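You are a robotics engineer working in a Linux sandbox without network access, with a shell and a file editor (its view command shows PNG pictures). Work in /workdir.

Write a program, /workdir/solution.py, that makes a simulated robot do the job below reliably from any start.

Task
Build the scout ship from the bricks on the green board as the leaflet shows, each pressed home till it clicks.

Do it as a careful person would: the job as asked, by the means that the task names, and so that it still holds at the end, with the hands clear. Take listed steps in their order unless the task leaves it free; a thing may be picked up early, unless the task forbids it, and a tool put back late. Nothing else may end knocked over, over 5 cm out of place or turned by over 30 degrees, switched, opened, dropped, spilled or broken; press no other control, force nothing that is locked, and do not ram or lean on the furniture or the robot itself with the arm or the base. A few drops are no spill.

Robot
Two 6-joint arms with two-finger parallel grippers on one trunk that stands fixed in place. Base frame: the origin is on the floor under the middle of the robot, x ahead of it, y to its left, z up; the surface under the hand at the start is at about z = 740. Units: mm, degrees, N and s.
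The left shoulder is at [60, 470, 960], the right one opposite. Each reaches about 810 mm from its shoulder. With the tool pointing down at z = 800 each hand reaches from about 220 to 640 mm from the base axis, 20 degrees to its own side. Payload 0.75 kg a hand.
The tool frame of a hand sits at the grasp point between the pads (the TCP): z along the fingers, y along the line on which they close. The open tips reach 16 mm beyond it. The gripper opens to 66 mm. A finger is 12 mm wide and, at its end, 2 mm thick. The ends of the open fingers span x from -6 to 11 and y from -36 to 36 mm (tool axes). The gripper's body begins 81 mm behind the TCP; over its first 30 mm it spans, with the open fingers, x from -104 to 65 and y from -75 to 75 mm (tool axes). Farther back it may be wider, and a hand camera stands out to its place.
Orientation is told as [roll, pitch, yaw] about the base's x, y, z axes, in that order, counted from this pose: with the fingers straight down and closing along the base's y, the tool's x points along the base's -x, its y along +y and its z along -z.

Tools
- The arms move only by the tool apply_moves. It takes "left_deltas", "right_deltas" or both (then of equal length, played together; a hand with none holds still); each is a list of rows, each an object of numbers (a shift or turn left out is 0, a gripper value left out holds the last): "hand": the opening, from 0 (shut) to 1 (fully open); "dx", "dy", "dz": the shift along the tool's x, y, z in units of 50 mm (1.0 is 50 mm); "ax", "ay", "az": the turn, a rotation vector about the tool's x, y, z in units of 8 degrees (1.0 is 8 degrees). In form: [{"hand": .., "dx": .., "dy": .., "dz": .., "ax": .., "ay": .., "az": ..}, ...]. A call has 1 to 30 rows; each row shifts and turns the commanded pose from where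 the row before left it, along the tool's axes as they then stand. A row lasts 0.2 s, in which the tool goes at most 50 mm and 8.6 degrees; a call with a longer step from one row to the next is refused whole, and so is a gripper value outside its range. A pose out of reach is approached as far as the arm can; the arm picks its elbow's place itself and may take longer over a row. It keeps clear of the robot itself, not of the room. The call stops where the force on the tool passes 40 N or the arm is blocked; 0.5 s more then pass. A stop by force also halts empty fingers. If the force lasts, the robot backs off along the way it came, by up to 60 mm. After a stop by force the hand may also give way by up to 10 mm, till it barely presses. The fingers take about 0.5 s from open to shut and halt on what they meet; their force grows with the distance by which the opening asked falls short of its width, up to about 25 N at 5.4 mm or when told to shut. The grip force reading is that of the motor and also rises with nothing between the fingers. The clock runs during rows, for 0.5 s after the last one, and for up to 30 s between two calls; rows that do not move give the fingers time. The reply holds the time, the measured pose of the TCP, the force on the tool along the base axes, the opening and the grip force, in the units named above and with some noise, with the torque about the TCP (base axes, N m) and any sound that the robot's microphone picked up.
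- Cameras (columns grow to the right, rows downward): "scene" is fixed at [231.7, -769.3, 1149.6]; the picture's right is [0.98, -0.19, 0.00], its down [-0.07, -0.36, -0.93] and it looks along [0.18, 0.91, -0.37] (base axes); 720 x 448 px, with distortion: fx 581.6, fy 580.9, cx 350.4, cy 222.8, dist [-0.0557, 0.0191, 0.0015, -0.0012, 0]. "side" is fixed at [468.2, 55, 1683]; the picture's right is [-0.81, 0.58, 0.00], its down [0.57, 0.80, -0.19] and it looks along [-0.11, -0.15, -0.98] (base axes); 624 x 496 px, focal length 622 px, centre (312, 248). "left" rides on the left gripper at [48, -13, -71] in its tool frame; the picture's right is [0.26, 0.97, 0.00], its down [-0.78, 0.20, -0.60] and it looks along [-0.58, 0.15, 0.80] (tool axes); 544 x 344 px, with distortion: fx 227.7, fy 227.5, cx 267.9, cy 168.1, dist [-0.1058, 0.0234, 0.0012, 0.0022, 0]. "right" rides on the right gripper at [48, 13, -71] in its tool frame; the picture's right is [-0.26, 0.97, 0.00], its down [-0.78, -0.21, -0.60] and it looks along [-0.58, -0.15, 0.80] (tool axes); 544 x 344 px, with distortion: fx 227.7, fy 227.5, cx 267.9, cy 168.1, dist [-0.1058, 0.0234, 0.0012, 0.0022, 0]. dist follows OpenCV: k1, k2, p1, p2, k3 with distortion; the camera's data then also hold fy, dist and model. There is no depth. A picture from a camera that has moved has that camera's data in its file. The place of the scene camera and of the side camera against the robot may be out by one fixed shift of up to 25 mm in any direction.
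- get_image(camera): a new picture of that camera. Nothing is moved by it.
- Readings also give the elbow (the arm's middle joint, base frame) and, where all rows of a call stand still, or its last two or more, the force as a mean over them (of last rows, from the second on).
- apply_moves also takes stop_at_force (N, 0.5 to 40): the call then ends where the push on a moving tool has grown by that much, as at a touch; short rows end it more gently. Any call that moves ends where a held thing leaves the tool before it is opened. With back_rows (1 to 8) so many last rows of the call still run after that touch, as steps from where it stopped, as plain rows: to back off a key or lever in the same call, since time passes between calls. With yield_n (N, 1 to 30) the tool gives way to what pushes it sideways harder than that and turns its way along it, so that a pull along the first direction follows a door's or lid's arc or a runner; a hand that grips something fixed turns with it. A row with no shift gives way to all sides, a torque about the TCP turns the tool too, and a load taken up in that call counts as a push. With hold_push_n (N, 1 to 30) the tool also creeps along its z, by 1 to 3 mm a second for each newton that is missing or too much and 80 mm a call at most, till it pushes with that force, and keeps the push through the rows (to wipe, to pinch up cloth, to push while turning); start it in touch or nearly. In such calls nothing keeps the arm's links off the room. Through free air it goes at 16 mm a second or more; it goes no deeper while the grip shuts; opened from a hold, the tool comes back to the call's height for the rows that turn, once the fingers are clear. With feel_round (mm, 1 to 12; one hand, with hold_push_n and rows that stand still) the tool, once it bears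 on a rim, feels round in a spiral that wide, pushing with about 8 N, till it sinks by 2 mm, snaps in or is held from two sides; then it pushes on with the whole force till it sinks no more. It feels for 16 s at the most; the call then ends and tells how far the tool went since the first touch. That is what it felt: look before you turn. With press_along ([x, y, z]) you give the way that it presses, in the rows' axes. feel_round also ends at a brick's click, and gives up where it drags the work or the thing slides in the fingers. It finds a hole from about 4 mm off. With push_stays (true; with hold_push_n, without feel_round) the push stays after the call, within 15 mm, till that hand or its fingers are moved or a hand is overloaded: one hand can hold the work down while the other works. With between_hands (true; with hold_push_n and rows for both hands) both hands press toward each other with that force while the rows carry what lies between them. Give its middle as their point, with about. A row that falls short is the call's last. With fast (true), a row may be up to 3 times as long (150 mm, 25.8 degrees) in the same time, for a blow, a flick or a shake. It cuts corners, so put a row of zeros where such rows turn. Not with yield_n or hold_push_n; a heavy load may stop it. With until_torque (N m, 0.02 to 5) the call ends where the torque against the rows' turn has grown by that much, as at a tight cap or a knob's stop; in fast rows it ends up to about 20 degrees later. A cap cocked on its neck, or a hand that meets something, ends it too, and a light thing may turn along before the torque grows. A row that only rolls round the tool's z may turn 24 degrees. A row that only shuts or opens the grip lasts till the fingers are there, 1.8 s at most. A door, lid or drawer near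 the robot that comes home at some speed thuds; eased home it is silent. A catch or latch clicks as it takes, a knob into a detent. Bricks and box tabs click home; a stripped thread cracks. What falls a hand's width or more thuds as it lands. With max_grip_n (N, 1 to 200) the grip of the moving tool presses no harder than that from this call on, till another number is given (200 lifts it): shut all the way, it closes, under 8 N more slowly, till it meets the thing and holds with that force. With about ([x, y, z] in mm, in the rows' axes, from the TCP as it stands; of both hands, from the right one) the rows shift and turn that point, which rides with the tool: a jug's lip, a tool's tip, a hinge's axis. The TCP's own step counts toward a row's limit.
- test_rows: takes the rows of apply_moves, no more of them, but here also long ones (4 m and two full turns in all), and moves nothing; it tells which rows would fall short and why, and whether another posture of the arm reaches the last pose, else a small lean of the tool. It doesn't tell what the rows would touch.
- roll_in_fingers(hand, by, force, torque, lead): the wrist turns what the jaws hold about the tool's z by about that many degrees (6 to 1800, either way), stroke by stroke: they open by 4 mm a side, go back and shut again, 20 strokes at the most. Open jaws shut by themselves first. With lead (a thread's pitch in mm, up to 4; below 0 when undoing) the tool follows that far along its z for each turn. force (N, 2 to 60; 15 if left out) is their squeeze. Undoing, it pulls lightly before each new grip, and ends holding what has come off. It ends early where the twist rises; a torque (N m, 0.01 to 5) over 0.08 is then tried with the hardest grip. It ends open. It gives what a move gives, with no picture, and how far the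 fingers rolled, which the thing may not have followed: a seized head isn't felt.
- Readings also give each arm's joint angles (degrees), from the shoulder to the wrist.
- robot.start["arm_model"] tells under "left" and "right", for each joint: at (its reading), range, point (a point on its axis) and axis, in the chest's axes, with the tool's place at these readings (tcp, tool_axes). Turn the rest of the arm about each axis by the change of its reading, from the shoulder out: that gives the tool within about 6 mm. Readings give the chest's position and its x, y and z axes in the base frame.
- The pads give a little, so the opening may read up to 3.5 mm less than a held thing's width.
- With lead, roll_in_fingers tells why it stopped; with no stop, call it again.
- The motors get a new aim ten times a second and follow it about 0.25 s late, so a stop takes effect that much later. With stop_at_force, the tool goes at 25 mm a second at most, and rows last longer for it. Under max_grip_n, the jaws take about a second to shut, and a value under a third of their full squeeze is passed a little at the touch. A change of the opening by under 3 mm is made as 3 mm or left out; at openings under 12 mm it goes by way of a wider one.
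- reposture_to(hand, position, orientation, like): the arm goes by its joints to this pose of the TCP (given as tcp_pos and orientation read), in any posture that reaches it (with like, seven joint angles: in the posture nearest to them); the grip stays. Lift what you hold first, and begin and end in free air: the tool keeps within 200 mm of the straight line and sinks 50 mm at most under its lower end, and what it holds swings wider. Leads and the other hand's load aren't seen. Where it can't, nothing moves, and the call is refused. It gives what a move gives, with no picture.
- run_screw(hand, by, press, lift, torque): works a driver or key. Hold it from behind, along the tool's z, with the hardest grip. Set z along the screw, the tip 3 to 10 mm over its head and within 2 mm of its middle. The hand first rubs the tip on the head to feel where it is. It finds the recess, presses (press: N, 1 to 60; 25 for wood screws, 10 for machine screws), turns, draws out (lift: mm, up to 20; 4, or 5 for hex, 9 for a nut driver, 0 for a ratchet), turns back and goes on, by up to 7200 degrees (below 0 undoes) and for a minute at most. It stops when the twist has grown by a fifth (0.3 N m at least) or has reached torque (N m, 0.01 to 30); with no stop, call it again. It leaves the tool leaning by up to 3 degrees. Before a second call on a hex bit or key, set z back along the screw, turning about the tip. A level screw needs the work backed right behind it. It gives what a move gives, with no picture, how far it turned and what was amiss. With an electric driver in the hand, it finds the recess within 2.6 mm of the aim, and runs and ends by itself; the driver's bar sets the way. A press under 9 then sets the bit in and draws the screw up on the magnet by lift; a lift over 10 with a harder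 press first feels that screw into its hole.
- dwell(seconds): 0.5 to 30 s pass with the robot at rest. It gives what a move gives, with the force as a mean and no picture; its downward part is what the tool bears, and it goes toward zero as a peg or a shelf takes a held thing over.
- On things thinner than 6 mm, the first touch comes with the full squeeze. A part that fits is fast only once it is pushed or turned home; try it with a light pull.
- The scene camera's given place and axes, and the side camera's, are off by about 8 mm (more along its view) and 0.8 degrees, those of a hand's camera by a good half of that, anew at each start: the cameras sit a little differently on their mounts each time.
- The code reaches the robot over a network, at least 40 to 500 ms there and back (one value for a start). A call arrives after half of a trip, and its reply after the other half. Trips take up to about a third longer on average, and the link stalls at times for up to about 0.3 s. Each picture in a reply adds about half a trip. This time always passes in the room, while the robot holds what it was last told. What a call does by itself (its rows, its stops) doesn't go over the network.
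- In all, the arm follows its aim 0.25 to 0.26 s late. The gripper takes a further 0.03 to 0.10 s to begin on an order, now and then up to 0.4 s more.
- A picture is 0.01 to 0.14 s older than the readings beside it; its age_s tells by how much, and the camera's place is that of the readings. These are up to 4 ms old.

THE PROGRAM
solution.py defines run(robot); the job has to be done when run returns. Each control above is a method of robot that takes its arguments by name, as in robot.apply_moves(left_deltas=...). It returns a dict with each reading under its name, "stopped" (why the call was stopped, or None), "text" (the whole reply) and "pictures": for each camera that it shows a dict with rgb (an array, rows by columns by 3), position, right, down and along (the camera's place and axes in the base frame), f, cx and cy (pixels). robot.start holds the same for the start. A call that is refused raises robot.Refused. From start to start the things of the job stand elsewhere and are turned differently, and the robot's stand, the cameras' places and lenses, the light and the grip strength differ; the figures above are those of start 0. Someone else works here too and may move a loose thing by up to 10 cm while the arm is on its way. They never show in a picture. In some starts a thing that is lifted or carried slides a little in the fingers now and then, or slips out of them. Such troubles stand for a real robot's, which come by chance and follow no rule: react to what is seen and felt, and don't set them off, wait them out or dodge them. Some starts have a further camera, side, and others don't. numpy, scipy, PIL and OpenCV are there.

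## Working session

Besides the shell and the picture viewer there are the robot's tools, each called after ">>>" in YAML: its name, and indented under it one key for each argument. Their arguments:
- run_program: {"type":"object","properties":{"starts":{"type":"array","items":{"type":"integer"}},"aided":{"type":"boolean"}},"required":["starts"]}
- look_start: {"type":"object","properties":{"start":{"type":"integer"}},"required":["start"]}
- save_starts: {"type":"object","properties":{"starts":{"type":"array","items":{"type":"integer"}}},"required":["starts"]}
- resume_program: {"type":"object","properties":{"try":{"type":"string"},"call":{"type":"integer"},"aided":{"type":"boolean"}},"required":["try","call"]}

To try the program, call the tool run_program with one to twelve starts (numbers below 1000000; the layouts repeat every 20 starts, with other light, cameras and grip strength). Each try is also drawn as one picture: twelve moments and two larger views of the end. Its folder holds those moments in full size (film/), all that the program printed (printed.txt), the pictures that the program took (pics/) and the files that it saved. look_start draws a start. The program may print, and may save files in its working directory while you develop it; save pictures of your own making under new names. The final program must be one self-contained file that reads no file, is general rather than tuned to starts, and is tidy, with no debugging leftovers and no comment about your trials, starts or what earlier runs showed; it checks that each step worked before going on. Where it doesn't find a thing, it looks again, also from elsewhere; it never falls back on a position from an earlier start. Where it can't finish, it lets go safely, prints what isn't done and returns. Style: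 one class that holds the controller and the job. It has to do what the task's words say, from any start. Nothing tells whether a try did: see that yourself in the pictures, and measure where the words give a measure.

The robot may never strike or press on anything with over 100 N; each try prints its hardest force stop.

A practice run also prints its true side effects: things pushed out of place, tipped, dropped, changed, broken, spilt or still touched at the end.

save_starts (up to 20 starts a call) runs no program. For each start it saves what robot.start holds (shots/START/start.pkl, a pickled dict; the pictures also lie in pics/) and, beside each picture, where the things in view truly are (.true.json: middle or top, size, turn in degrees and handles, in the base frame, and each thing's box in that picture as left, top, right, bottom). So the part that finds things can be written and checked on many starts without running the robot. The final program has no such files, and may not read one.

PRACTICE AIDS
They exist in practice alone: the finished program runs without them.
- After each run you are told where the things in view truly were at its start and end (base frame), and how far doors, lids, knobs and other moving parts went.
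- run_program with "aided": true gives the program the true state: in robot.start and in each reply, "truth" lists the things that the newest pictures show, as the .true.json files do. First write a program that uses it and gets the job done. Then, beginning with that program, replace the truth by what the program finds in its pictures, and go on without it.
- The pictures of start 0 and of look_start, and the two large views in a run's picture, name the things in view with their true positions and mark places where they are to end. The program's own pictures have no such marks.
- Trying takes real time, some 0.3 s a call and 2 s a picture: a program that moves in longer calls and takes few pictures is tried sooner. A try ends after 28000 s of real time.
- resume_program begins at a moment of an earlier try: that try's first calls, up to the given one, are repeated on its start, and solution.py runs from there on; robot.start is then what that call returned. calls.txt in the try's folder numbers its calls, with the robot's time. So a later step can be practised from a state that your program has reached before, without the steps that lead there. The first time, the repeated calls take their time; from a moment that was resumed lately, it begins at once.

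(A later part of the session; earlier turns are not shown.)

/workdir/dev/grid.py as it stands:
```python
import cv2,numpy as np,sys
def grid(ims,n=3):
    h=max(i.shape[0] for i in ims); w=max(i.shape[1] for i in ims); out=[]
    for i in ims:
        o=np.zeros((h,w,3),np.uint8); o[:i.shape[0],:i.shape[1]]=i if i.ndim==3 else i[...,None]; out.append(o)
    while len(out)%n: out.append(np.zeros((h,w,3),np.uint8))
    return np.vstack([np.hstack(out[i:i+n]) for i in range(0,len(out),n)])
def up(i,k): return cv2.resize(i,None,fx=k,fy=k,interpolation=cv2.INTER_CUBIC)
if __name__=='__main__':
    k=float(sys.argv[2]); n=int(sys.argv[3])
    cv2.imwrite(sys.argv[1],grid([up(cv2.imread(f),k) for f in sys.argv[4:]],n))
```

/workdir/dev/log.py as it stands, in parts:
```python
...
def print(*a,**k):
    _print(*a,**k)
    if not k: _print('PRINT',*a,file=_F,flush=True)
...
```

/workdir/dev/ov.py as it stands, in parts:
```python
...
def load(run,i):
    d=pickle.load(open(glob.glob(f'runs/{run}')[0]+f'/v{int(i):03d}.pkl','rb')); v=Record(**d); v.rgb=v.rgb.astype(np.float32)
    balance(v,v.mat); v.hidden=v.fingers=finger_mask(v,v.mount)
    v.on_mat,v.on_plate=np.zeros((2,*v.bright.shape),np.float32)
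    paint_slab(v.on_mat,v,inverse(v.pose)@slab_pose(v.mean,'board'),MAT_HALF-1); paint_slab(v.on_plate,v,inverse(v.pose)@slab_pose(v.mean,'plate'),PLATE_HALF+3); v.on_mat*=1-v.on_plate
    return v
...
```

```bash
cd /workdir && sed -n 381,740p src/f_job.py
```

```text
                       + np.linalg.norm(seat - SHOULDER[h]))
            if (brick.seen_by or self.inspect(brick, hand)) and brick.shape is part.shape:
                return brick
        raise RuntimeError(f"no {part.colour} brick of the right kind was found")

    # ------------------------------------------------------------ planning

    def effort(self, hand, pose):
        """The strain of working at a pose and of coming to it from above and along the fingers."""
        return max(strain(self.reach(hand, p)) for p in (pose, shifted(z=30) @ pose, pose @ shifted(z=-30)))

    def picking(self, hand, room, pose, grip):
        """The cost of taking a brick that lies at this pose, and the opening to come in with."""
        cost = self.effort(hand, pose @ grip.pose)
        if cost == np.inf:
            return cost, None
        way = [pose @ grip.pose @ shifted(z=-back) for back in (0, 5, 11, 19, 30)]
        return min((cost + 14 - spare + crowding(hand_clearance(room, way, grip.width + spare)), grip.width + spare)
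                   for spare in (14, 10, 6))

    def seat_grips(self, part, room):
        """The grips, by either hand, with which a brick can be brought to its seat."""
        grips = []
        for hand, grip in product(HANDS, upright_grips(part.shape)):
            pose = self.seat(part) @ grip.pose
            cost = grip.cost + self.effort(hand, pose)
            if cost < np.inf:
                gap = min(hand_clearance(room, [pose], grip.width + spare) for spare in (2, 9))
                grips.append(Record(**{**vars(grip), "hand": hand, "cost": cost + crowding(gap + .5)}))
        return [grip for grip in grips if grip.cost < np.inf]

    def building_grip(self, shape, pose, grips, room, seen_by=HANDS):
        """The best of these grips for a brick that stands upright at this pose, or None."""
        best = None
        for grip, angle in product(sorted(grips, key=lambda grip: grip.cost), shape.alike):
            cost = grip.cost + 10 * (grip.hand not in seen_by)
            if best is None or cost < best.cost:
                turned = pose @ frame(about_z(angle))
                more, opening = self.picking(grip.hand, room, turned, grip)
                if cost + more < (np.inf if best is None else best.cost):
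                    best = Record(**{**vars(grip), "cost": cost + more, "opening": opening, "brick_pose": turned})
        return best

    def set_down_plan(self, hand, shape, in_hand, origin, grips, room):
        """Where and how to put a brick down so that it is nearer to being built in with these grips, or None."""
        spots, gaps = free_spots(room)

        def span(side):
            return np.linalg.norm((spots - SHOULDER[side])[:, :2], axis=1)

        builder = min(grips, key=lambda grip: grip.cost).hand
        costs = (.05 * np.linalg.norm(spots - origin, axis=1) + 1.5 * np.maximum(42 - gaps, 0)
                 + 8 * (spots[:, 2] < BOARD_TOP) + sum(.3 * np.maximum(np.abs(span(side) - 470) - 70, 0)
                                                       for side in (hand, builder)))
        chosen = []
        for index in np.argsort(costs):
            if len(chosen) < 6 and all(np.linalg.norm(spots[index] - spots[other]) > 30 for other in chosen):
                chosen.append(index)
        options, roll = [], self.joints(hand)[5]
        for release, index, heading in product(releases(shape, in_hand)[:6], chosen, range(0, 360, 20)):
            place = frame(about_z(heading), spots[index])
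            joints = self.reach(hand, place @ release.tool)
            cost = release.cost + costs[index] + strain(joints)
            if cost < np.inf:
                askew = abs(place[:3, 0] @ unit((spots[index] - SHOULDER[hand]) * [1, 1, 0]))
                options.append(Record(tool=place @ release.tool, rest=place @ release.rest, upright=release.upright,
                                      cost=cost + .01 * abs(joints[5] - roll) + 30 * askew * (not release.upright)))
        best = None
        for option in sorted(options, key=lambda option: option.cost)[:120]:
            if best is not None and option.cost > best.cost - 5:
                break
            way = [option.tool @ shifted(z=-back) for back in (0, 10, 20, 30)]
            option.cost += self.effort(hand, option.tool) + crowding(hand_clearance(room, way, FULL_OPENING / 2) + 2)
            if option.upright and option.cost < np.inf:
                onward = self.building_grip(shape, option.rest, grips, room)
                option.cost += 100 if onward is None else .3 * onward.cost
            if option.cost < (np.inf if best is None else best.cost):
                best = option
        return best

    def righting_grip(self, brick, grips, room, rolls):
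        """The best grip for putting a brick down again, upright and in reach of these grips, or None."""
        options = []
        for grip in any_grips(brick.shape, brick.pose, rolls):
            in_hand, ways = squared(inverse(grip.pose), grip.closing), None
            for hand in HANDS:
                cost, opening = self.picking(hand, room, brick.pose, grip)
                if cost < np.inf and (ways := ways or releases(brick.shape, in_hand)):
                    cost += grip.cost + 10 * (hand not in brick.seen_by)
                    options.append((cost + ways[0].cost, in_hand, Record(
                        **{**vars(grip), "cost": cost}, hand=hand, opening=opening, brick_pose=brick.pose)))
        best = None
        for least, in_hand, grip in sorted(options, key=lambda option: option[0])[:8]:
            if best is None or least < best.cost - 30:
                plan = self.set_down_plan(grip.hand, brick.shape, in_hand, brick.centre, grips, room)
                grip.cost += np.inf if plan is None else plan.cost
                if grip.cost < (np.inf if best is None else best.cost):
                    best = grip
        return best

    # ------------------------------------------------------------ handling a brick

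    def take(self, brick, grip):
        """Grips a brick and lifts it."""
        hand, pose = grip.hand, grip.brick_pose
        self.use(hand)
        self.travel(hand, self.reach(hand, pose @ grip.pose @ shifted(z=-30)), grip.opening)
        self.go(hand, pose @ grip.pose @ shifted(z=-17), 7)
        sighting = self.sightings([self.look(hand)], brick.colour, brick.centre, brick.shape.radius + 10)[0]
        prior = (resting(brick.shape, pose, carry(pose, brick.shape.hull)[:, 2].min()) if brick.flat
                 else (pose, np.diag(np.repeat([1., 1.], 3) ** -2.)))
        pose = refine(brick.shape, [sighting], pose, prior)
        brick.seen_by = set()
        if likeness(brick.shape, sighting, inverse(sighting.camera) @ pose) < .4 * brick.score - 40:
            brick.pose = None
            raise RuntimeError(f"the {brick.colour} brick isn't where it was")
        self.close_on(brick, pose, grip)

    def close_on(self, brick, pose, grip):
        hand = grip.hand
        self.settle(hand, pose @ grip.pose @ shifted(z=-12), 1.2, 3)
        self.go(hand, pose @ grip.pose @ shifted(z=-4), 4)
        self.go(hand, pose @ grip.pose @ shifted(z=-.5), 3)
        self.set_fingers(hand, 0, max_grip_n=4)
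        in_hand = inverse(self.tool(hand)) @ pose
        self.set_fingers(hand, 0, max_grip_n=200)
        if abs(self.opening(hand) + .8 - grip.width) > 1.3:
            self.set_fingers(hand, grip.opening)
            raise RuntimeError(f"the fingers didn't close squarely on the {brick.colour} brick")
        self.loose = [other for other in self.loose if other is not brick]
        self.held = Record(hand=hand, colour=brick.colour, shape=brick.shape, width=grip.width,
                           pose=squared(in_hand, grip.closing))
        self.held.expected = self.held.pose
        self.go(hand, shifted(z=30) @ self.tool(hand), 10)
        self.check_grip(self.look(hand))

    def check_grip(self, view):
        """Measures how the brick sits between the fingers."""
        held = self.held
        if self.opening(held.hand) < held.width - 4:
            raise RuntimeError(f"the {held.colour} brick slipped out of the fingers")
        held.pose, held.score = fit_held(held.shape, view, self.mount(held.hand), held.expected)

    def let_go(self):
        """Opens the fingers and draws the hand back; returns the brick, which is loose again."""
        held, hand = self.held, self.held.hand
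        pose = self.tool(hand) @ held.pose
        self.held, self.last_seen = None, carry(pose, MIDDLE)
        brick = Record(colour=held.colour, centre=self.last_seen, distance=150, shape=held.shape, pose=None,
                       seen_by=set(), count=5)
        self.loose.append(brick)
        self.set_fingers(hand, held.width + 9)
        self.go(hand, self.tool(hand) @ shifted(z=-24), 8)
        return brick

    def set_down(self, part):
        """Puts the held brick on a free spot, as upright as it can."""
        held, hand = self.held, self.held.hand
        for _ in range(3):
            room = self.room()
            plan = self.set_down_plan(hand, held.shape, held.pose, self.tool(hand)[:3, 3], self.seat_grips(part, room), room)
            if plan is None:
                raise RuntimeError(f"there is no place to put the {held.colour} brick")
            before = held.pose
            self.travel(hand, self.reach(hand, shifted(z=30) @ plan.tool))
            self.check_grip(self.look(hand))
            if box_clearance(self.room(), carry(plan.rest, MIDDLE)) > 20 and turn_between(held.shape, before, held.pose) < 8:
                break
        foot = [carry(plan.tool @ pose, held.shape.hull)[:, 2].min() for pose in (before, held.pose)]
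        for height, pace in ((12, 8), (4, 4), (0, 3)):
            self.go(hand, shifted(z=height + max(foot[0] - foot[1], 0)) @ plan.tool, pace, height > 0)
        self.let_go()

    # ------------------------------------------------------------ building

    def seat(self, part):
        return self.slab("plate") @ part.seat

    def look_at_ship(self, hand):
        view = self.look(hand, True)
        if "plate" not in view.fitting:
            raise RuntimeError("the plate isn't where it was")
        return view

    def over_seat(self, part, x, y, z):
        """The tool's pose that holds the brick so far from its seat."""
        return self.seat(part) @ shifted(x, y, z) @ inverse(self.held.pose)

    def off_seat(self, part):
        return (inverse(self.seat(part)) @ self.tool(self.held.hand) @ self.held.pose)[:3, 3]

    def hover(self, part):
        """Brings the held brick over its seat, a little short of the neighbour behind it."""
        hand, aside = self.held.hand, 2.5 * part.backed
        for height in (30, 14):
            goal = self.over_seat(part, aside, 0, height)
            if self.effort(hand, self.over_seat(part, 0, 0, 0)) == np.inf or hand_clearance(
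                    self.room(), [self.over_seat(part, 0, 0, 0)], self.held.width + 2) < -1.5:
                raise RuntimeError(f"the {part.colour} brick can't be built in as it sits in the fingers")
            if height == 30:
                self.travel(hand, self.reach(hand, goal))
            else:
                self.go(hand, goal, 6)
            self.check_grip(self.look_at_ship(hand))
        self.go(hand, self.over_seat(part, aside, 0, 6), 4)
        if self.off_seat(part)[2] > 9.5:
            raise RuntimeError(f"something is in the {part.colour} brick's way")

    def land(self, part):
        """Lowers the held brick onto the studs, and learns from the touch how deep it sits in the fingers."""
        held, hand = self.held, self.held.hand
        for depth in (.7, 2.7, 4.7):
            self.go(hand, self.over_seat(part, 1.5 * part.backed, 0, -depth), 2, False)
            if self.off_seat(part)[2] > 1.5 - depth and self.now[hand + "_contact_force"][2] > 3:
                break
        sight = unit(carry(held.pose, MIDDLE) - self.mount(hand)[:3, 3])
        slip = np.clip((STUD_HEIGHT - self.off_seat(part)[2]) / (self.tool(hand)[2, :3] @ sight), -4, 4)
        held.pose = shifted(*slip * sight * [1, 0, 1]) @ held.pose

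    def slide(self, part, place, lead):
        """Slides the held brick over the studs to a place near its seat, by a sideways push that grows till it moves."""
        hand = self.held.hand
        outward = unit((self.tool(hand)[:3, 3] - SHOULDER[hand]) * [1, 1, 0])
        axes, force = np.array([outward, np.cross(UP, outward)]), np.zeros(2)
        aim = self.reach(hand, self.over_seat(part, *place, STUD_HEIGHT)) + lead
        for _ in range(12):
            miss = axes @ self.seat(part)[:3, :2] @ (place - self.off_seat(part)[:2])
            if np.linalg.norm(miss) < .3:
                break
            force = np.where(force * miss < 0, .3 * force, force) + [.9, .4] * miss / max(np.linalg.norm(miss), .6)
            if np.abs(force / [8, 3.6]).max() > 1 or not self.send(hand, [aim + self.bend_for(hand, force @ axes)]):
                break
        return aim

    def push(self, hand, aim, most):
        """Bears straight down from this aim, harder and harder up to so many N or a click, and eases off.

        Returns how far the fingertips sank.
        """
        clicks, level, force = self.clicks, carry(self.tool(hand), PAD)[2], 10
        for _ in range(8):
            if not self.send(hand, [aim + self.bend_for(hand, -share * force * UP) for share in (.9, 1, 1)]):
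                return 0
            sunk, missing = level - carry(self.tool(hand), PAD)[2], most - self.now[hand + "_contact_force"][2]
            if self.clicks > clicks or missing < 1.5 or sunk > 3.5:
                break
            force += min(missing, 8)
        self.send(hand, [aim + self.bend_for(hand, -.4 * force * UP), aim])
        return sunk

    def seek(self, part):
        """Feels for the studs with the held brick, pressing at each place, till it clicks."""
        hand, clicks = self.held.hand, self.clicks
        self.land(part)
        lead = self.aim[hand] - self.reach(hand, self.over_seat(part, *self.off_seat(part)[:2], STUD_HEIGHT))
        for place in SEEKING_BACKED if part.backed else SEEKING:
            aim = self.slide(part, np.array(place), lead)
            sunk = self.push(hand, aim, min(38, 13 + 3.4 * part.studs))
            if self.clicks > clicks or self.now["stopped"] or sunk > 1.3:
                return
            self.look(hand, True)

    def press(self, part, hand, grip):
        """Presses on the studs of a brick that lies on its seat."""
        pose = pressing_pose(part.shape, grip)
        self.set_fingers(hand, 6)
        self.go(hand, self.seat(part) @ shifted(z=7) @ pose, 5)
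        self.settle(hand, self.seat(part) @ shifted(z=5) @ pose, 1.2, 3)
        self.go(hand, self.seat(part) @ pose, 2, False)
        self.push(hand, self.aim[hand], 44)
        self.go(hand, self.seat(part) @ shifted(z=25) @ pose, 8, False)
        self.anchor(hand, forward(hand, self.joints(hand)))

    def build_in(self, part, grip):
        """Clicks the held brick home on its seat and lets go; returns whether it clicked."""
        self.hover(part)
        clicks = self.clicks
        try:
            self.seek(part)
        finally:
            brick = self.let_go()
        if self.clicks == clicks:
            self.look_at_ship(grip.hand)
            self.press(part, grip.hand, grip.pose)
        if self.clicks == clicks:
            self.set_fingers(grip.hand, grip.width + 9)
            self.close_on(brick, self.seat(part) @ shifted(z=STUD_HEIGHT), grip)
            return False
        self.loose = [other for other in self.loose if other is not brick]
        self.built.append(part)
        self.look_at_ship(grip.hand)
        return True

    def fetch(self, part):
        """Takes up a brick for this part; returns the grip if the brick can be built in with it, else None."""
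        while True:
            brick = self.find(part)
            room = self.room(brick)
            grips = self.seat_grips(part, room)
            if not grips:
                raise RuntimeError(f"no hand reaches the {part.colour} brick's seat")
            grip = None
            if brick.flat and tilt_of(brick.pose) < 10:
                grip = self.building_grip(part.shape, brick.pose, grips, room, brick.seen_by)
            direct = grip is not None
            for rolls in ((0,), (8, -8, 16, -16)):
                grip = grip or self.righting_grip(brick, grips, room, rolls)
            if grip is None:
                brick.seen_by = set()
                raise RuntimeError("it can't be gripped where it lies")
            if grip.hand in brick.seen_by:
                self.take(brick, grip)
                return grip if direct else None
            if not self.inspect(brick, grip.hand):
                raise RuntimeError("it isn't where it was")

    def add(self, part):
        """Builds one brick in, starting over wherever something goes amiss."""
        for _ in range(12):
            try:
                if self.held is not None:
                    self.set_down(part)
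                grip = self.fetch(part)
                if grip is not None and any(self.build_in(part, grip) for _ in range(3)):
                    return
            except (RuntimeError, self.robot.Refused) as trouble:
                print(f"{part.colour} brick: {trouble}")
                self.recover()
                if any(part is other for other in self.built):
                    return
        raise RuntimeError(f"the {part.colour} brick could not be built in")

    def recover(self):
        """Gets the working hand clear after a step that went amiss."""
        hand = self.active
        if self.held is not None and self.opening(hand) < self.held.width - 4:
            self.held, self.last_seen = None, self.tool(hand)[:3, 3] * [1, 1, 0] + BOARD_TOP * UP
        joints = self.joints(hand)
        self.drive(hand, [self.raised(hand, joints, 810)], 10, free=False)
        self.anchor(hand, forward(hand, self.joints(hand)))

    def build(self):
        parts = [Record(colour=colour, shape=SHAPES[kind], seat=frame(about_z(heading), (x, y, layer * HEIGHT)),
                        studs=2 * round(SHAPES[kind].half[0] / 4), backed=any(earlier[4] == layer for earlier in STEPS[:number]))
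                 for number, (colour, kind, x, y, layer, heading) in enumerate(STEPS)]
        try:
            self.get_bearings()
            self.survey()
            for part in parts:
                self.add(part)
        except (RuntimeError, self.robot.Refused) as trouble:
            print(trouble)
        for hand in HANDS:
            self.park(hand)
        print(f"{len(self.built)} of {len(parts)} bricks are built in")


def run(robot):
    ShipBuilder(robot).build()
```

```bash
cd /workdir && cat dev/log.py; echo ------; cat dev/x5.py; echo ------; cat dev/blob.py; echo -----; cat dev/snap.py; echo ----; cat dev/ov.py; ls dev runs | head -120
```

```text
# ---- development only
import pickle, traceback, time
np.set_printoptions(precision=2,suppress=True,linewidth=200)
_F=open('o.txt','w')
def P(*a): print(*a,file=_F,flush=True)
_PICS=[]
def _wrap(name,after):
    f=getattr(ShipBuilder,name)
    def g(s,*a,**k):
        r=f(s,*a,**k); after(s,r,*a,**k); return r
    setattr(ShipBuilder,name,g)
def _digested(s,r,v,*a):
    v.n=len(_PICS)
    d={k:getattr(v,k) for k in('hand','joints','opening','focal','centre','lens','pose','plate_bright')}; d['rgb']=v.rgb.astype(np.uint8)
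    d.update(t=s.now['t'],mat=s.mat[v.hand],mount=s.mount(v.hand),mean=s.belief.mean.copy(),held=None if s.held is None else(s.held.colour,[k for k in SHAPES if SHAPES[k] is s.held.shape][0],s.held.pose.copy()),built=len(s.built),loose=[(b.colour,b.centre,b.pose) for b in s.loose])
    _PICS.append(v.n); pickle.dump(d,open(f'v{v.n:03d}.pkl','wb'))
    P(f"  view {v.n} t={s.now['t']:.0f}",v.hand[0],{k[0]:(int(t.hits),int(t.free)) for k,t in v.fits.items()},s.belief.mean[42:],len(s.loose))
_wrap('digest',_digested)
def _fitted(s,r,b,vs):
    P('  fit',b.colour,b.centre,None if r is None else(round(r),round(b.score),b.flat,round(tilt_of(b.pose)),round(heading_of(b.pose))))
_wrap('fit',_fitted)
def sound(s): return [l for l in s.now['text'].split('\n') if ':' not in l or l.split(':')[0] not in s.now]
def sound(s): return [l for l in s.now['text'].split('\n') if not l.startswith(('t:','stops so','left_','right_','chest','left joints','right joints'))]
def _T(s): return f"t={s.now['t']:.0f}"
def _tr(s,col):
    return [(t['name'][:18],t['centre'],t.get('yaw'),t.get('tilt')) for t in s.now.get('truth',[]) if t['name'].startswith(col)]
_hear0=ShipBuilder.hear
def _hear(s,r):
    _hear0(s,r); z=sound(s)
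    if z: P('   ',_T(s),z)
ShipBuilder.hear=_hear
def _pre(name,before):
    f=getattr(ShipBuilder,name)
    def g(s,*a,**k):
        before(s,*a,**k); return f(s,*a,**k)
    setattr(ShipBuilder,name,g)
def _adding(s,p): s.part=p; P('=====',p.colour,p.seat[:3,3],_T(s))
_pre('add',_adding)
_pre('take',lambda s,b,g:P('TAKE',_T(s),b.colour,g.hand,'cost',round(g.cost),'open',round(g.opening),'tooltilt',round(180-tilt_of(g.brick_pose@g.pose)),'q',s.reach(g.hand,g.brick_pose@g.pose).round(),'want',step_between(frame(DOWN),inverse(g.pose))))
_wrap('take',lambda s,r,b,g:P('  held',step_between(frame(DOWN),s.held.pose),s.opening(g.hand)))
for _n in('set_down','hover','land','press','let_go','recover','search'): _pre(_n,lambda s,*a,_n=_n:P(_n.upper(),_T(s)))
def _where(s,h):
    if not hasattr(s,'part'): return None
    T=inverse(s.seat(s.part))@s.tool(h)
    o=step_between(np.eye(4),T@s.held.pose) if s.held else carry(T,PAD)-[0,0,11.3]
    return o if np.abs(o[:2]).max()<15 else None
def _sent(s,r,h,*a,**k):
    o=_where(s,h)
    if o is not None and o[2]<20: P('     ',_T(s),o,s.now[h+'_contact_force'],s.opening(h))
_wrap('send',_sent)
def _seen(s,r,h,n=False):
    if n: P('      seen',_where(s,h))
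_wrap('look',_seen)
_wrap('check_grip',lambda s,r,v:P('  grip',v.n,round(s.held.score),np.r_[(carry(s.held.pose,MIDDLE)-carry(s.held.expected,MIDDLE))[::2],step_between(s.held.expected,s.held.pose)[4]],s.opening(s.held.hand)))
_wrap('land',lambda s,r,p:P('  landed',s.off_seat(p),'inhand',(carry(s.held.pose,MIDDLE)-carry(s.held.expected,MIDDLE))[::2],s.now[s.held.hand+'_contact_force']))
_wrap('slide',lambda s,r,p,pl,l:P('  slid',_T(s),pl,s.off_seat(p),s.now[s.held.hand+'_contact_force']))
_wrap('push',lambda s,r,h,a,m:P('  pushed',_T(s),round(r,2),_where(s,h),'clicks',s.clicks))
_print=print
def print(*a,**k):
    _print(*a,**k)
    if not k: _print('PRINT',*a,file=_F,flush=True)
class _Count:
    def __init__(s,r): s._r=r; s.n=0; s.start=r.start; s.Refused=r.Refused
    def __getattr__(s,k):
        f=getattr(s._r,k)
        def g(**a): s.n+=1; return f(**a)
        return g
class _Pk(pickle.Pickler):
    def persistent_id(s,o): return next((k for k in SHAPES if SHAPES[k] is o),None)
class _Un(pickle.Unpickler):
    def persistent_load(s,k): return SHAPES[k]
def _snap(s,name,*a):
    d={k:v for k,v in vars(s).items() if k not in('robot','now')}
    with open(f's{s.robot.n:04d}.pkl','wb') as f: _Pk(f).dump((d,a))
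    P('  SNAP',name,s.robot.n)
for _n in('add','build_in','set_down'): _pre(_n,lambda s,*a,_n=_n:_snap(s,_n,*a))
def restore(robot,run,n):
    s=ShipBuilder(_Count(robot)); d,a=_Un(open(f'/workdir/runs/{run}/s{n:04d}.pkl','rb')).load(); vars(s).update(d); s.robot.n=n
    return s,a
def run(robot):
    try: ShipBuilder(_Count(robot)).build()
    except Exception: P(traceback.format_exc()); print('EXC')
------
STIFFNESS[0]=50
def run(robot):
    s,(part,)=restore(robot,'020_start0',45); _PICS.extend([0]*100)
    global _sent
    try:
        held=s.held; h=held.hand
        above=lambda x,y,z: s.seat(part)@shifted(x,y,z)@frame(about_z(12))@inverse(held.pose)
        s.travel(h,s.reach(h,above(0,0,30))); s.look_at_ship(h)
        s.go(h,above(0,0,12),5); s.go(h,above(0,0,5),3); s.go(h,above(0,0,.5),2,False)
        del s.part
        out=unit((s.tool(h)[:3,3]-SHOULDER[h])*[1,1,0]); axes=np.array([out,np.cross(UP,out)])
        a0=s.aim[h]; q0=s.joints(h); pos=lambda: (s.tool(h)@held.pose)[:3,3]
        p0=pos(); rng=np.random.default_rng(1)
        for N in (0,2,5):
          F=np.zeros(2)
          for leg in range(5):
            tgt=rng.uniform(-1.5,1.5,2); goal=above(*tgt,0); gp=(goal@held.pose)[:3,3]
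            dq=s.reach(h,shifted(*(gp-p0)*[1,1,0])@tool_pose(s.belief.mean,h,q0))-q0
            P('### N',N,'leg',axes@(gp-pos())); last=pos()
            for i in range(14):
                e=axes@(gp-pos()); d=np.linalg.norm(e)
                if d<.3: break
                F=np.where(F*e<0,.3*F,F)+np.array([.9,.35])*e/max(d,.6)
                s.send(h,[a0+dq+s.bend_for(h,F@axes-N*UP)])
                f=np.array(s.now[h+'_contact_force'])
                P('  ',i,axes@(gp-pos()),'z',round(pos()[2]-p0[2],2),'F',F,'read',axes@f,f[2],step_between(goal,s.tool(h))[3:])
        P('slip test')
        a=s.aim[h]
        for N in (5,10,14,18,22,26,30,34):
            s.send(h,[a+s.bend_for(h,-N*UP)]*2); P(N,round(pos()[2]-p0[2],2),s.now[h+'_contact_force'],s.opening(h))
        s.look_at_ship(h)
    except Exception: P(traceback.format_exc())
------
"""blob.py run ids: whole views with the known loose bricks ringed"""
import sys; sys.path.insert(0,'dev')
from ov import *
ims=[]
for a in sys.argv[1:]:
    run,i=a.split(':'); v=load(run,i); im=canvas(v,1.4,(0,0,544,344)) if 0 else cv2.resize(v.rgb.astype(np.uint8)[...,::-1],None,fx=1.4,fy=1.4)
    for c,ce,_ in v.loose:
        q=carry(inverse(v.pose),ce)
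        if q[2]>10:
            p=tuple(np.clip(project(v,q)*1.4,-999,9999).astype(int)); cv2.circle(im,p,16,(255,0,255),1); cv2.putText(im,c[:3],(p[0]+14,p[1]),0,.45,(255,255,255),1)
    cv2.putText(im,a,(4,16),0,.6,(0,255,255),2); ims.append(im)
cv2.imwrite('view/a.png',grid(ims,2))
-----
import sys,os; sys.path.insert(0,'dev')
from ov import *
class _Un(pickle.Unpickler):
    def persistent_load(s,k): return SHAPES[k]
def snap(run,n=None):
    f=sorted(glob.glob(f'runs/{run}/s0*.pkl')+glob.glob(f'runs/{run}/s1*.pkl'))[-1] if n is None else f'runs/{run}/s{n:04d}.pkl'
    s=ShipBuilder.__new__(ShipBuilder); d,a=_Un(open(f,'rb')).load(); vars(s).update(d); return s,a
----
"""ov.py run ids... : logged views with the believed held brick (magenta), ship (cyan) and plate studs (yellow)"""
import sys,glob,pickle; sys.path.insert(0,'dev')
from grid import *
for n in sorted(glob.glob('src/*.py')): exec(compile(open(n).read(),n,'exec'))
np.set_printoptions(precision=2,suppress=True,linewidth=220)
def parts(): return [Record(colour=c, shape=SHAPES[k], seat=frame(about_z(h), (x, y, l * HEIGHT))) for c,k,x,y,l,h in STEPS]
def load(run,i):
    d=pickle.load(open(glob.glob(f'runs/{run}')[0]+f'/v{int(i):03d}.pkl','rb')); v=Record(**d); v.rgb=v.rgb.astype(np.float32)
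    balance(v,v.mat); v.hidden=v.fingers=finger_mask(v,v.mount)
    v.on_mat,v.on_plate=np.zeros((2,*v.bright.shape),np.float32)
    paint_slab(v.on_mat,v,inverse(v.pose)@slab_pose(v.mean,'board'),MAT_HALF-1); paint_slab(v.on_plate,v,inverse(v.pose)@slab_pose(v.mean,'plate'),PLATE_HALF+3); v.on_mat*=1-v.on_plate
    return v
BOX=(185,55,355,195)
def canvas(v,k=3,box=BOX): return up(v.rgb.astype(np.uint8)[box[1]:box[3],box[0]:box[2],::-1],k).copy()
def dots(im,v,pts,col,k=3,box=BOX,r=1):
    for p in project(v,pts): cv2.circle(im,tuple(np.round(np.clip((p-box[:2]+.5)*k-.5,-999,9999)).astype(int)),r,col,-1)
def brick(im,v,shape,seen,col,**k):
    e=brick_edges(shape,inverse(seen)[:3,3],True); dots(im,v,carry(seen,np.vstack([e.points,np.c_[shape.studs,np.full(len(shape.studs),11.3)]])),col,**k)
if __name__=='__main__':
    ims=[]
    for i in sys.argv[2:]:
        v=load(sys.argv[1],i); im=canvas(v); C=inverse(v.pose)@slab_pose(v.mean,'plate')
        if v.held: brick(im,v,SHAPES[v.held[1]],inverse(v.mount)@v.held[2],(255,0,255))
        for p in parts()[:v.built]: brick(im,v,p.shape,C@p.seat,(255,255,0))
        dots(im,v,carry(C,np.array([[x,y,1.7] for x in range(-36,37,8) for y in range(-28,29,8)])),(0,255,255))
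        cv2.putText(im,str(i),(4,16),0,.6,(0,255,255),2); ims.append(im)
    cv2.imwrite('view/a.png',grid(ims,3 if len(ims)!=4 else 2))
dev:
a1.py
a2.py
base.py
blob.py
cal1.py
cal4.pkl
cal6.pkl
cal9.pkl
cases.pkl
col.py
col2.py
crops.py
e1.py
e2.py
e3.py
e4.py
e5.py
e6.py
e7.py
fing.py
grid.py
h1.py
h2.py
k1.py
k2.py
ld.py
log.py
m0.py
mont.py
ov.py
p1.py
plat.py
s2.py
show.py
snap.py
summ.py
sv.py
t1.py
t2.py
t3.py
t4.py
t5.py
t6.py
t7.py
v0.py
x1.py
x2.py
x3.py
x4.py
x5.py
xrun.py

runs:
002_start7
003_start8
004_start4
004_start6
004_start9
005_start0
005_start1
005_start2
006_start10
006_start14
006_start16
006_start3
006_start4
006_start5
006_start6
006_start7
006_start8
007_start0
007_start8
008_start0
009_start0
009_start8
010_start0
011_start0
011_start7
012_start7
013_start7
014_start7
015_start0
015_start7
016_start0
017_start0
018_start0
019_start0
019_start18
020_start0
021_start0
022_start0
023_start0
024_start0
024_start18
```

```bash
cd /workdir && for r in 024_start0 024_start18; do echo "#### $r"; grep -v "^  view\|^      t=\|SNAP\|^PRINT\|^  fit\|seen" runs/$r/o.txt | cut -c1-150 | head -75; done
```

```text
#### 024_start0
===== white [-16.   0.   0.] t=48
TAKE t=53 white right cost 0 open 30 tooltilt 0 q [ 38.  32. 104.  -1.  42.   7.] want [ -5.35   0.   -20.1    0.     0.     0.  ]
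  grip 16 24 [0.49 0.1  0.31] 14.7
  held [ -4.73  -0.   -19.33  -0.    -0.03   0.  ] 14.7
HOVER t=67
  grip 17 32 [ 0.57 -0.49  0.69] 14.7
  grip 18 32 [ 0.61 -0.58  0.62] 14.7
LAND t=73
  landed [-0.01 -1.47  1.7 ] inhand [ 0.68 -0.73] [-1.0, -1.4, 7.8]
  slid t=81 [0 0] [0.2  0.19 0.96] [4.6, 2.7, 11.5]
    t=88 ['heard: click', 'stopped in row 3 (right hand): the force on the tool passed its limit at 40 N (the readings are from after the stop); the c
  pushed t=88 0 [ 0.06  0.21 -0.49 -0.39 -0.35  0.32] clicks 1
LET_GO t=88
===== yellow [8. 0. 0.] t=90
TAKE t=102 yellow right cost 24 open 30 tooltilt 24 q [ 71.  45.  83. -31.  41.  76.] want [ -4.18   0.   -20.79   0.    -4.42   0.  ]
  grip 24 26 [-0.17  0.07  0.78] 14.8
  held [ -5.07  -0.   -20.83  -0.    -3.79  -0.  ] 14.8
SET_DOWN t=119
  grip 25 26 [0.   0.05 0.96] 14.8
LET_GO t=125
TAKE t=132 yellow right cost 0 open 30 tooltilt 0 q [45. 49. 71. -1. 59. -9.] want [ -5.35   0.   -20.1    0.     0.     0.  ]
  grip 29 29 [0.04 0.28 0.13] 14.8
  held [ -6.23   0.   -20.3    0.     0.43  -0.  ] 14.8
HOVER t=143
  grip 30 30 [0.2  0.21 1.04] 14.8
  grip 31 31 [0.13 0.12 0.66] 14.8
LAND t=148
  landed [ 2.7  -0.36  1.7 ] inhand [ 0.23 -0.12] [0.9, -0.4, 7.9]
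  slid t=159 [-0.6  0. ] [-1.31 -0.71  1.02] [-0.1, -1.0, 7.6]
    t=160 ['heard: click']
  pushed t=161 1.3 [-1.23 -0.38 -0.17 -0.01 -0.14  0.2 ] clicks 2
LET_GO t=161
===== orange [24.  0.  0.] t=163
TAKE t=169 orange right cost 0 open 30 tooltilt 0 q [  58.   48.   72.   -1.   58. -135.] want [ -5.35   0.   -20.1    0.     0.     0.  ]
  grip 36 29 [-0.83 -0.31 -0.78] 15.1
  held [ -4.81  -0.   -17.42  -0.    -0.88   0.  ] 15.1
HOVER t=181
  grip 37 28 [-0.63 -0.76 -0.13] 15.1
  grip 38 28 [-0.42 -0.46  0.57] 15.1
LAND t=188
  landed [ 3.56 -0.79  1.7 ] inhand [-0.9   0.54] [0.3, -1.0, 12.2]
  slid t=199 [-0.6  0. ] [-1.67  0.33  0.71] [-3.0, -4.1, 8.5]
  pushed t=203 1.02 [-1.61  0.48  0.03  0.05 -0.33 -0.2 ] clicks 2
  slid t=213 [-0.8  0.7] [-1.96  1.38  0.2 ] [-2.5, -2.5, 7.5]
    t=216 ['heard: click']
  pushed t=217 0.3 [-1.85  1.3   0.2   0.17 -0.33 -0.02] clicks 3
LET_GO t=217
===== blue [-16.  16.   0.] t=219
TAKE t=224 blue right cost 0 open 30 tooltilt 0 q [ 55.  54.  60.  -1.  64. -51.] want [ -5.35   0.   -20.1    0.     0.     0.  ]
  grip 44 28 [0.83 0.29 0.24] 14.7
  held [ -6.07  -0.   -20.25  -0.     0.03   0.  ] 14.7
HOVER t=238
  grip 45 27 [ 0.86  1.87 -0.47] 14.7
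  grip 46 27 [0.87 2.2  0.26] 14.7
LAND t=244
  landed [ 0.8 -0.8  1.7] inhand [1.45 0.91] [-4.2, -3.2, 8.3]
  slid t=256 [-0.6  0. ] [-0.97  0.65  0.93] [-2.2, -2.0, 8.0]
    t=257 ['heard: click']
  pushed t=258 1.12 [-0.98  0.61  0.01 -0.02  0.06 -0.49] clicks 4
LET_GO t=258
===== blue [-16. -16.   0.] t=260
RECOVER t=272
RECOVER t=274
RECOVER t=276
RECOVER t=278
RECOVER t=279
RECOVER t=281
RECOVER t=282
RECOVER t=284
RECOVER t=286
RECOVER t=287
RECOVER t=289
RECOVER t=291
#### 024_start18
===== white [-16.   0.   0.] t=62
TAKE t=102 white right cost 0 open 30 tooltilt 0 q [ 33.  36.  97.  -3.  48. -51.] want [ -5.35   0.   -20.1    0.     0.     0.  ]
  grip 21 32 [ 0.15 -0.36  0.53] 14.8
  held [ -5.74  -0.   -19.27  -0.     0.53  -0.  ] 14.8
HOVER t=121
  grip 22 24 [ 0.22 -0.41 -0.22] 14.8
  grip 23 26 [ 0.25 -0.58 -0.2 ] 14.8
LAND t=131
  landed [-0.43 -2.1   1.7 ] inhand [-0.01 -0.06] [-1.2, -1.5, 8.0]
  slid t=147 [0 0] [0.29 0.83 1.28] [-2.7, -4.3, 9.6]
    t=155 ['heard: click', 'stopped in row 3 (right hand): the force on the tool passed its limit at 40 N (the readings are from after the stop); the 
  pushed t=155 0 [ 0.33  1.09 -1.51 -0.34  0.25  0.09] clicks 1
LET_GO t=155
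===== yellow [8. 0. 0.] t=158
TAKE t=171 yellow left cost 6 open 30 tooltilt 0 q [-52.  32. 106.   0.  43. -79.] want [ -5.35   0.   -20.1    0.     0.     0.  ]
  grip 28 31 [-0.34  0.63 -0.05] 14.4
  held [ -5.1    0.   -19.3    0.    -0.02   0.  ] 14.4
HOVER t=192
  grip 29 28 [ 0.36  1.05 -0.3 ] 14.4
  grip 30 27 [ 0.41  0.9  -0.42] 14.4
LAND t=205
  landed [1.15 2.39 1.7 ] inhand [-0.   1.7] [-0.7, 0.3, 12.0]
  slid t=221 [-0.6  0. ] [-1.39 -0.69  1.43] [2.3, 1.6, 7.3]
    t=223 ['heard: click']
  pushed t=224 1.43 [-1.26 -0.63  0.    0.39  0.48 -0.2 ] clicks 2
LET_GO t=224
===== orange [24.  0.  0.] t=227
TAKE t=241 orange right cost 0 open 30 tooltilt 0 q [40. 44. 80. -3. 56. 69.] want [ -5.35   0.   -20.1    0.     0.     0.  ]
  grip 35 28 [ 0.8   0.05 -0.54] 14.4
  held [ -6.79  -0.   -19.67  -0.    -0.32  -0.  ] 14.4
HOVER t=257
  grip 36 26 [ 1.62  0.29 -1.1 ] 14.4
  grip 37 24 [ 1.64  0.35 -0.61] 14.4
LAND t=269
  landed [ 2.81 -1.35  1.7 ] inhand [0.09 3.65] [-3.0, -3.4, 9.0]
  slid t=283 [-0.6  0. ] [ 0.23 -1.38  1.24] [-3.7, 5.0, 9.1]
  pushed t=294 3.52 [ 0.58  0.5  -3.   -0.32  0.09  0.21] clicks 2
LET_GO t=294
PRESS t=297
    t=311 ['heard: click']
  pushed t=313 3.12 None clicks 3
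===== blue [-16.  16.   0.] t=316
RECOVER t=323
RECOVER t=328
RECOVER t=330
RECOVER t=333
RECOVER t=335
RECOVER t=338
RECOVER t=340
RECOVER t=343
RECOVER t=345
RECOVER t=348
RECOVER t=350
RECOVER t=353
```

```bash
cd /workdir && python3 - <<'E'
import pickle,glob
d=pickle.load(open(sorted(glob.glob('shots/*/start.pkl'))[0],'rb')); print([k for k in d]); print(d['text'][:900])
E
cat dev/grid.py | head -30; cat runs/024_start0/calls.txt | sed -n 1,12p | cut -c1-160; ls runs/024_start0 | grep -v "^v[0-9]\|^s0" 
```

```text
['stopped', 'text', 't', 'left_tcp_pos', 'left_orientation', 'left_contact_force', 'left_moment', 'left_grip_width', 'left_grasp_force', 'left_joint angles', 'left_elbow', 'right_tcp_pos', 'right_orientation', 'right_contact_force', 'right_moment', 'right_grip_width', 'right_grasp_force', 'right_joint angles', 'right_elbow', 'chest position', 'chest axes', 'pictures', 'arm_model']
t: 0.0
left_tcp_pos: [338.1, 100.8, 1025.2]
left_orientation: [0.7, 0.5, -0.2]
left_contact_force: [0.6, 0.8, 0.2]
left_moment: [-0.02, 0.01, -0.01]
left_grip_width: 66.0
left_grasp_force: 0.0
left_joint angles: [53.0, 21.6, 0.0, 66.9, 0.0, 92.5, 52.7]
left_elbow: [160.0, 338.0, 1217.0]
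right_tcp_pos: [359.4, -212.4, 1037.3]
right_orientation: [-0.5, 0.6, 0.4]
right_contact_force: [0.4, -0.6, 0.1]
right_moment: [-0.04, -0.01, 0.0]
right_grip_width: 66.0
right_grasp_force: 0.1
right_joint angles: [40.7, 7.5, 0.0, 85.0, 0.0, 88.4, 40.3]
right_elbow: [133.9, -405.9, 1250.0]
chest position: [-0.0, -0.0, 960.2]
chest axes: [[1.0, 0.0004, 0.0], [-0.0004, 1.0, 0.0], [0.0, 0.0, 1.0]]
import cv2,numpy as np,sys
def grid(ims,n=3):
    h=max(i.shape[0] for i in ims); w=max(i.shape[1] for i in ims); out=[]
    for i in ims:
        o=np.zeros((h,w,3),np.uint8); o[:i.shape[0],:i.shape[1]]=i if i.ndim==3 else i[...,None]; out.append(o)
    while len(out)%n: out.append(np.zeros((h,w,3),np.uint8))
    return np.vstack([np.hstack(out[i:i+n]) for i in range(0,len(out),n)])
def up(i,k): return cv2.resize(i,None,fx=k,fy=k,interpolation=cv2.INTER_CUBIC)
if __name__=='__main__':
    k=float(sys.argv[2]); n=int(sys.argv[3])
    cv2.imwrite(sys.argv[1],grid([up(cv2.imread(f),k) for f in sys.argv[4:]],n))
1 0.1 s get_image
2 0.2 s get_image
3 2.0 s reposture_to
4 2.8 s reposture_to
5 5.2 s apply_moves
6 6.8 s apply_moves
7 6.9 s get_image
8 11.6 s apply_moves
9 11.7 s get_image
10 13.2 s apply_moves
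11 13.3 s get_image
12 17.5 s apply_moves
calls.txt
film
film.png
o.txt
pics
printed.txt
solution.py
```

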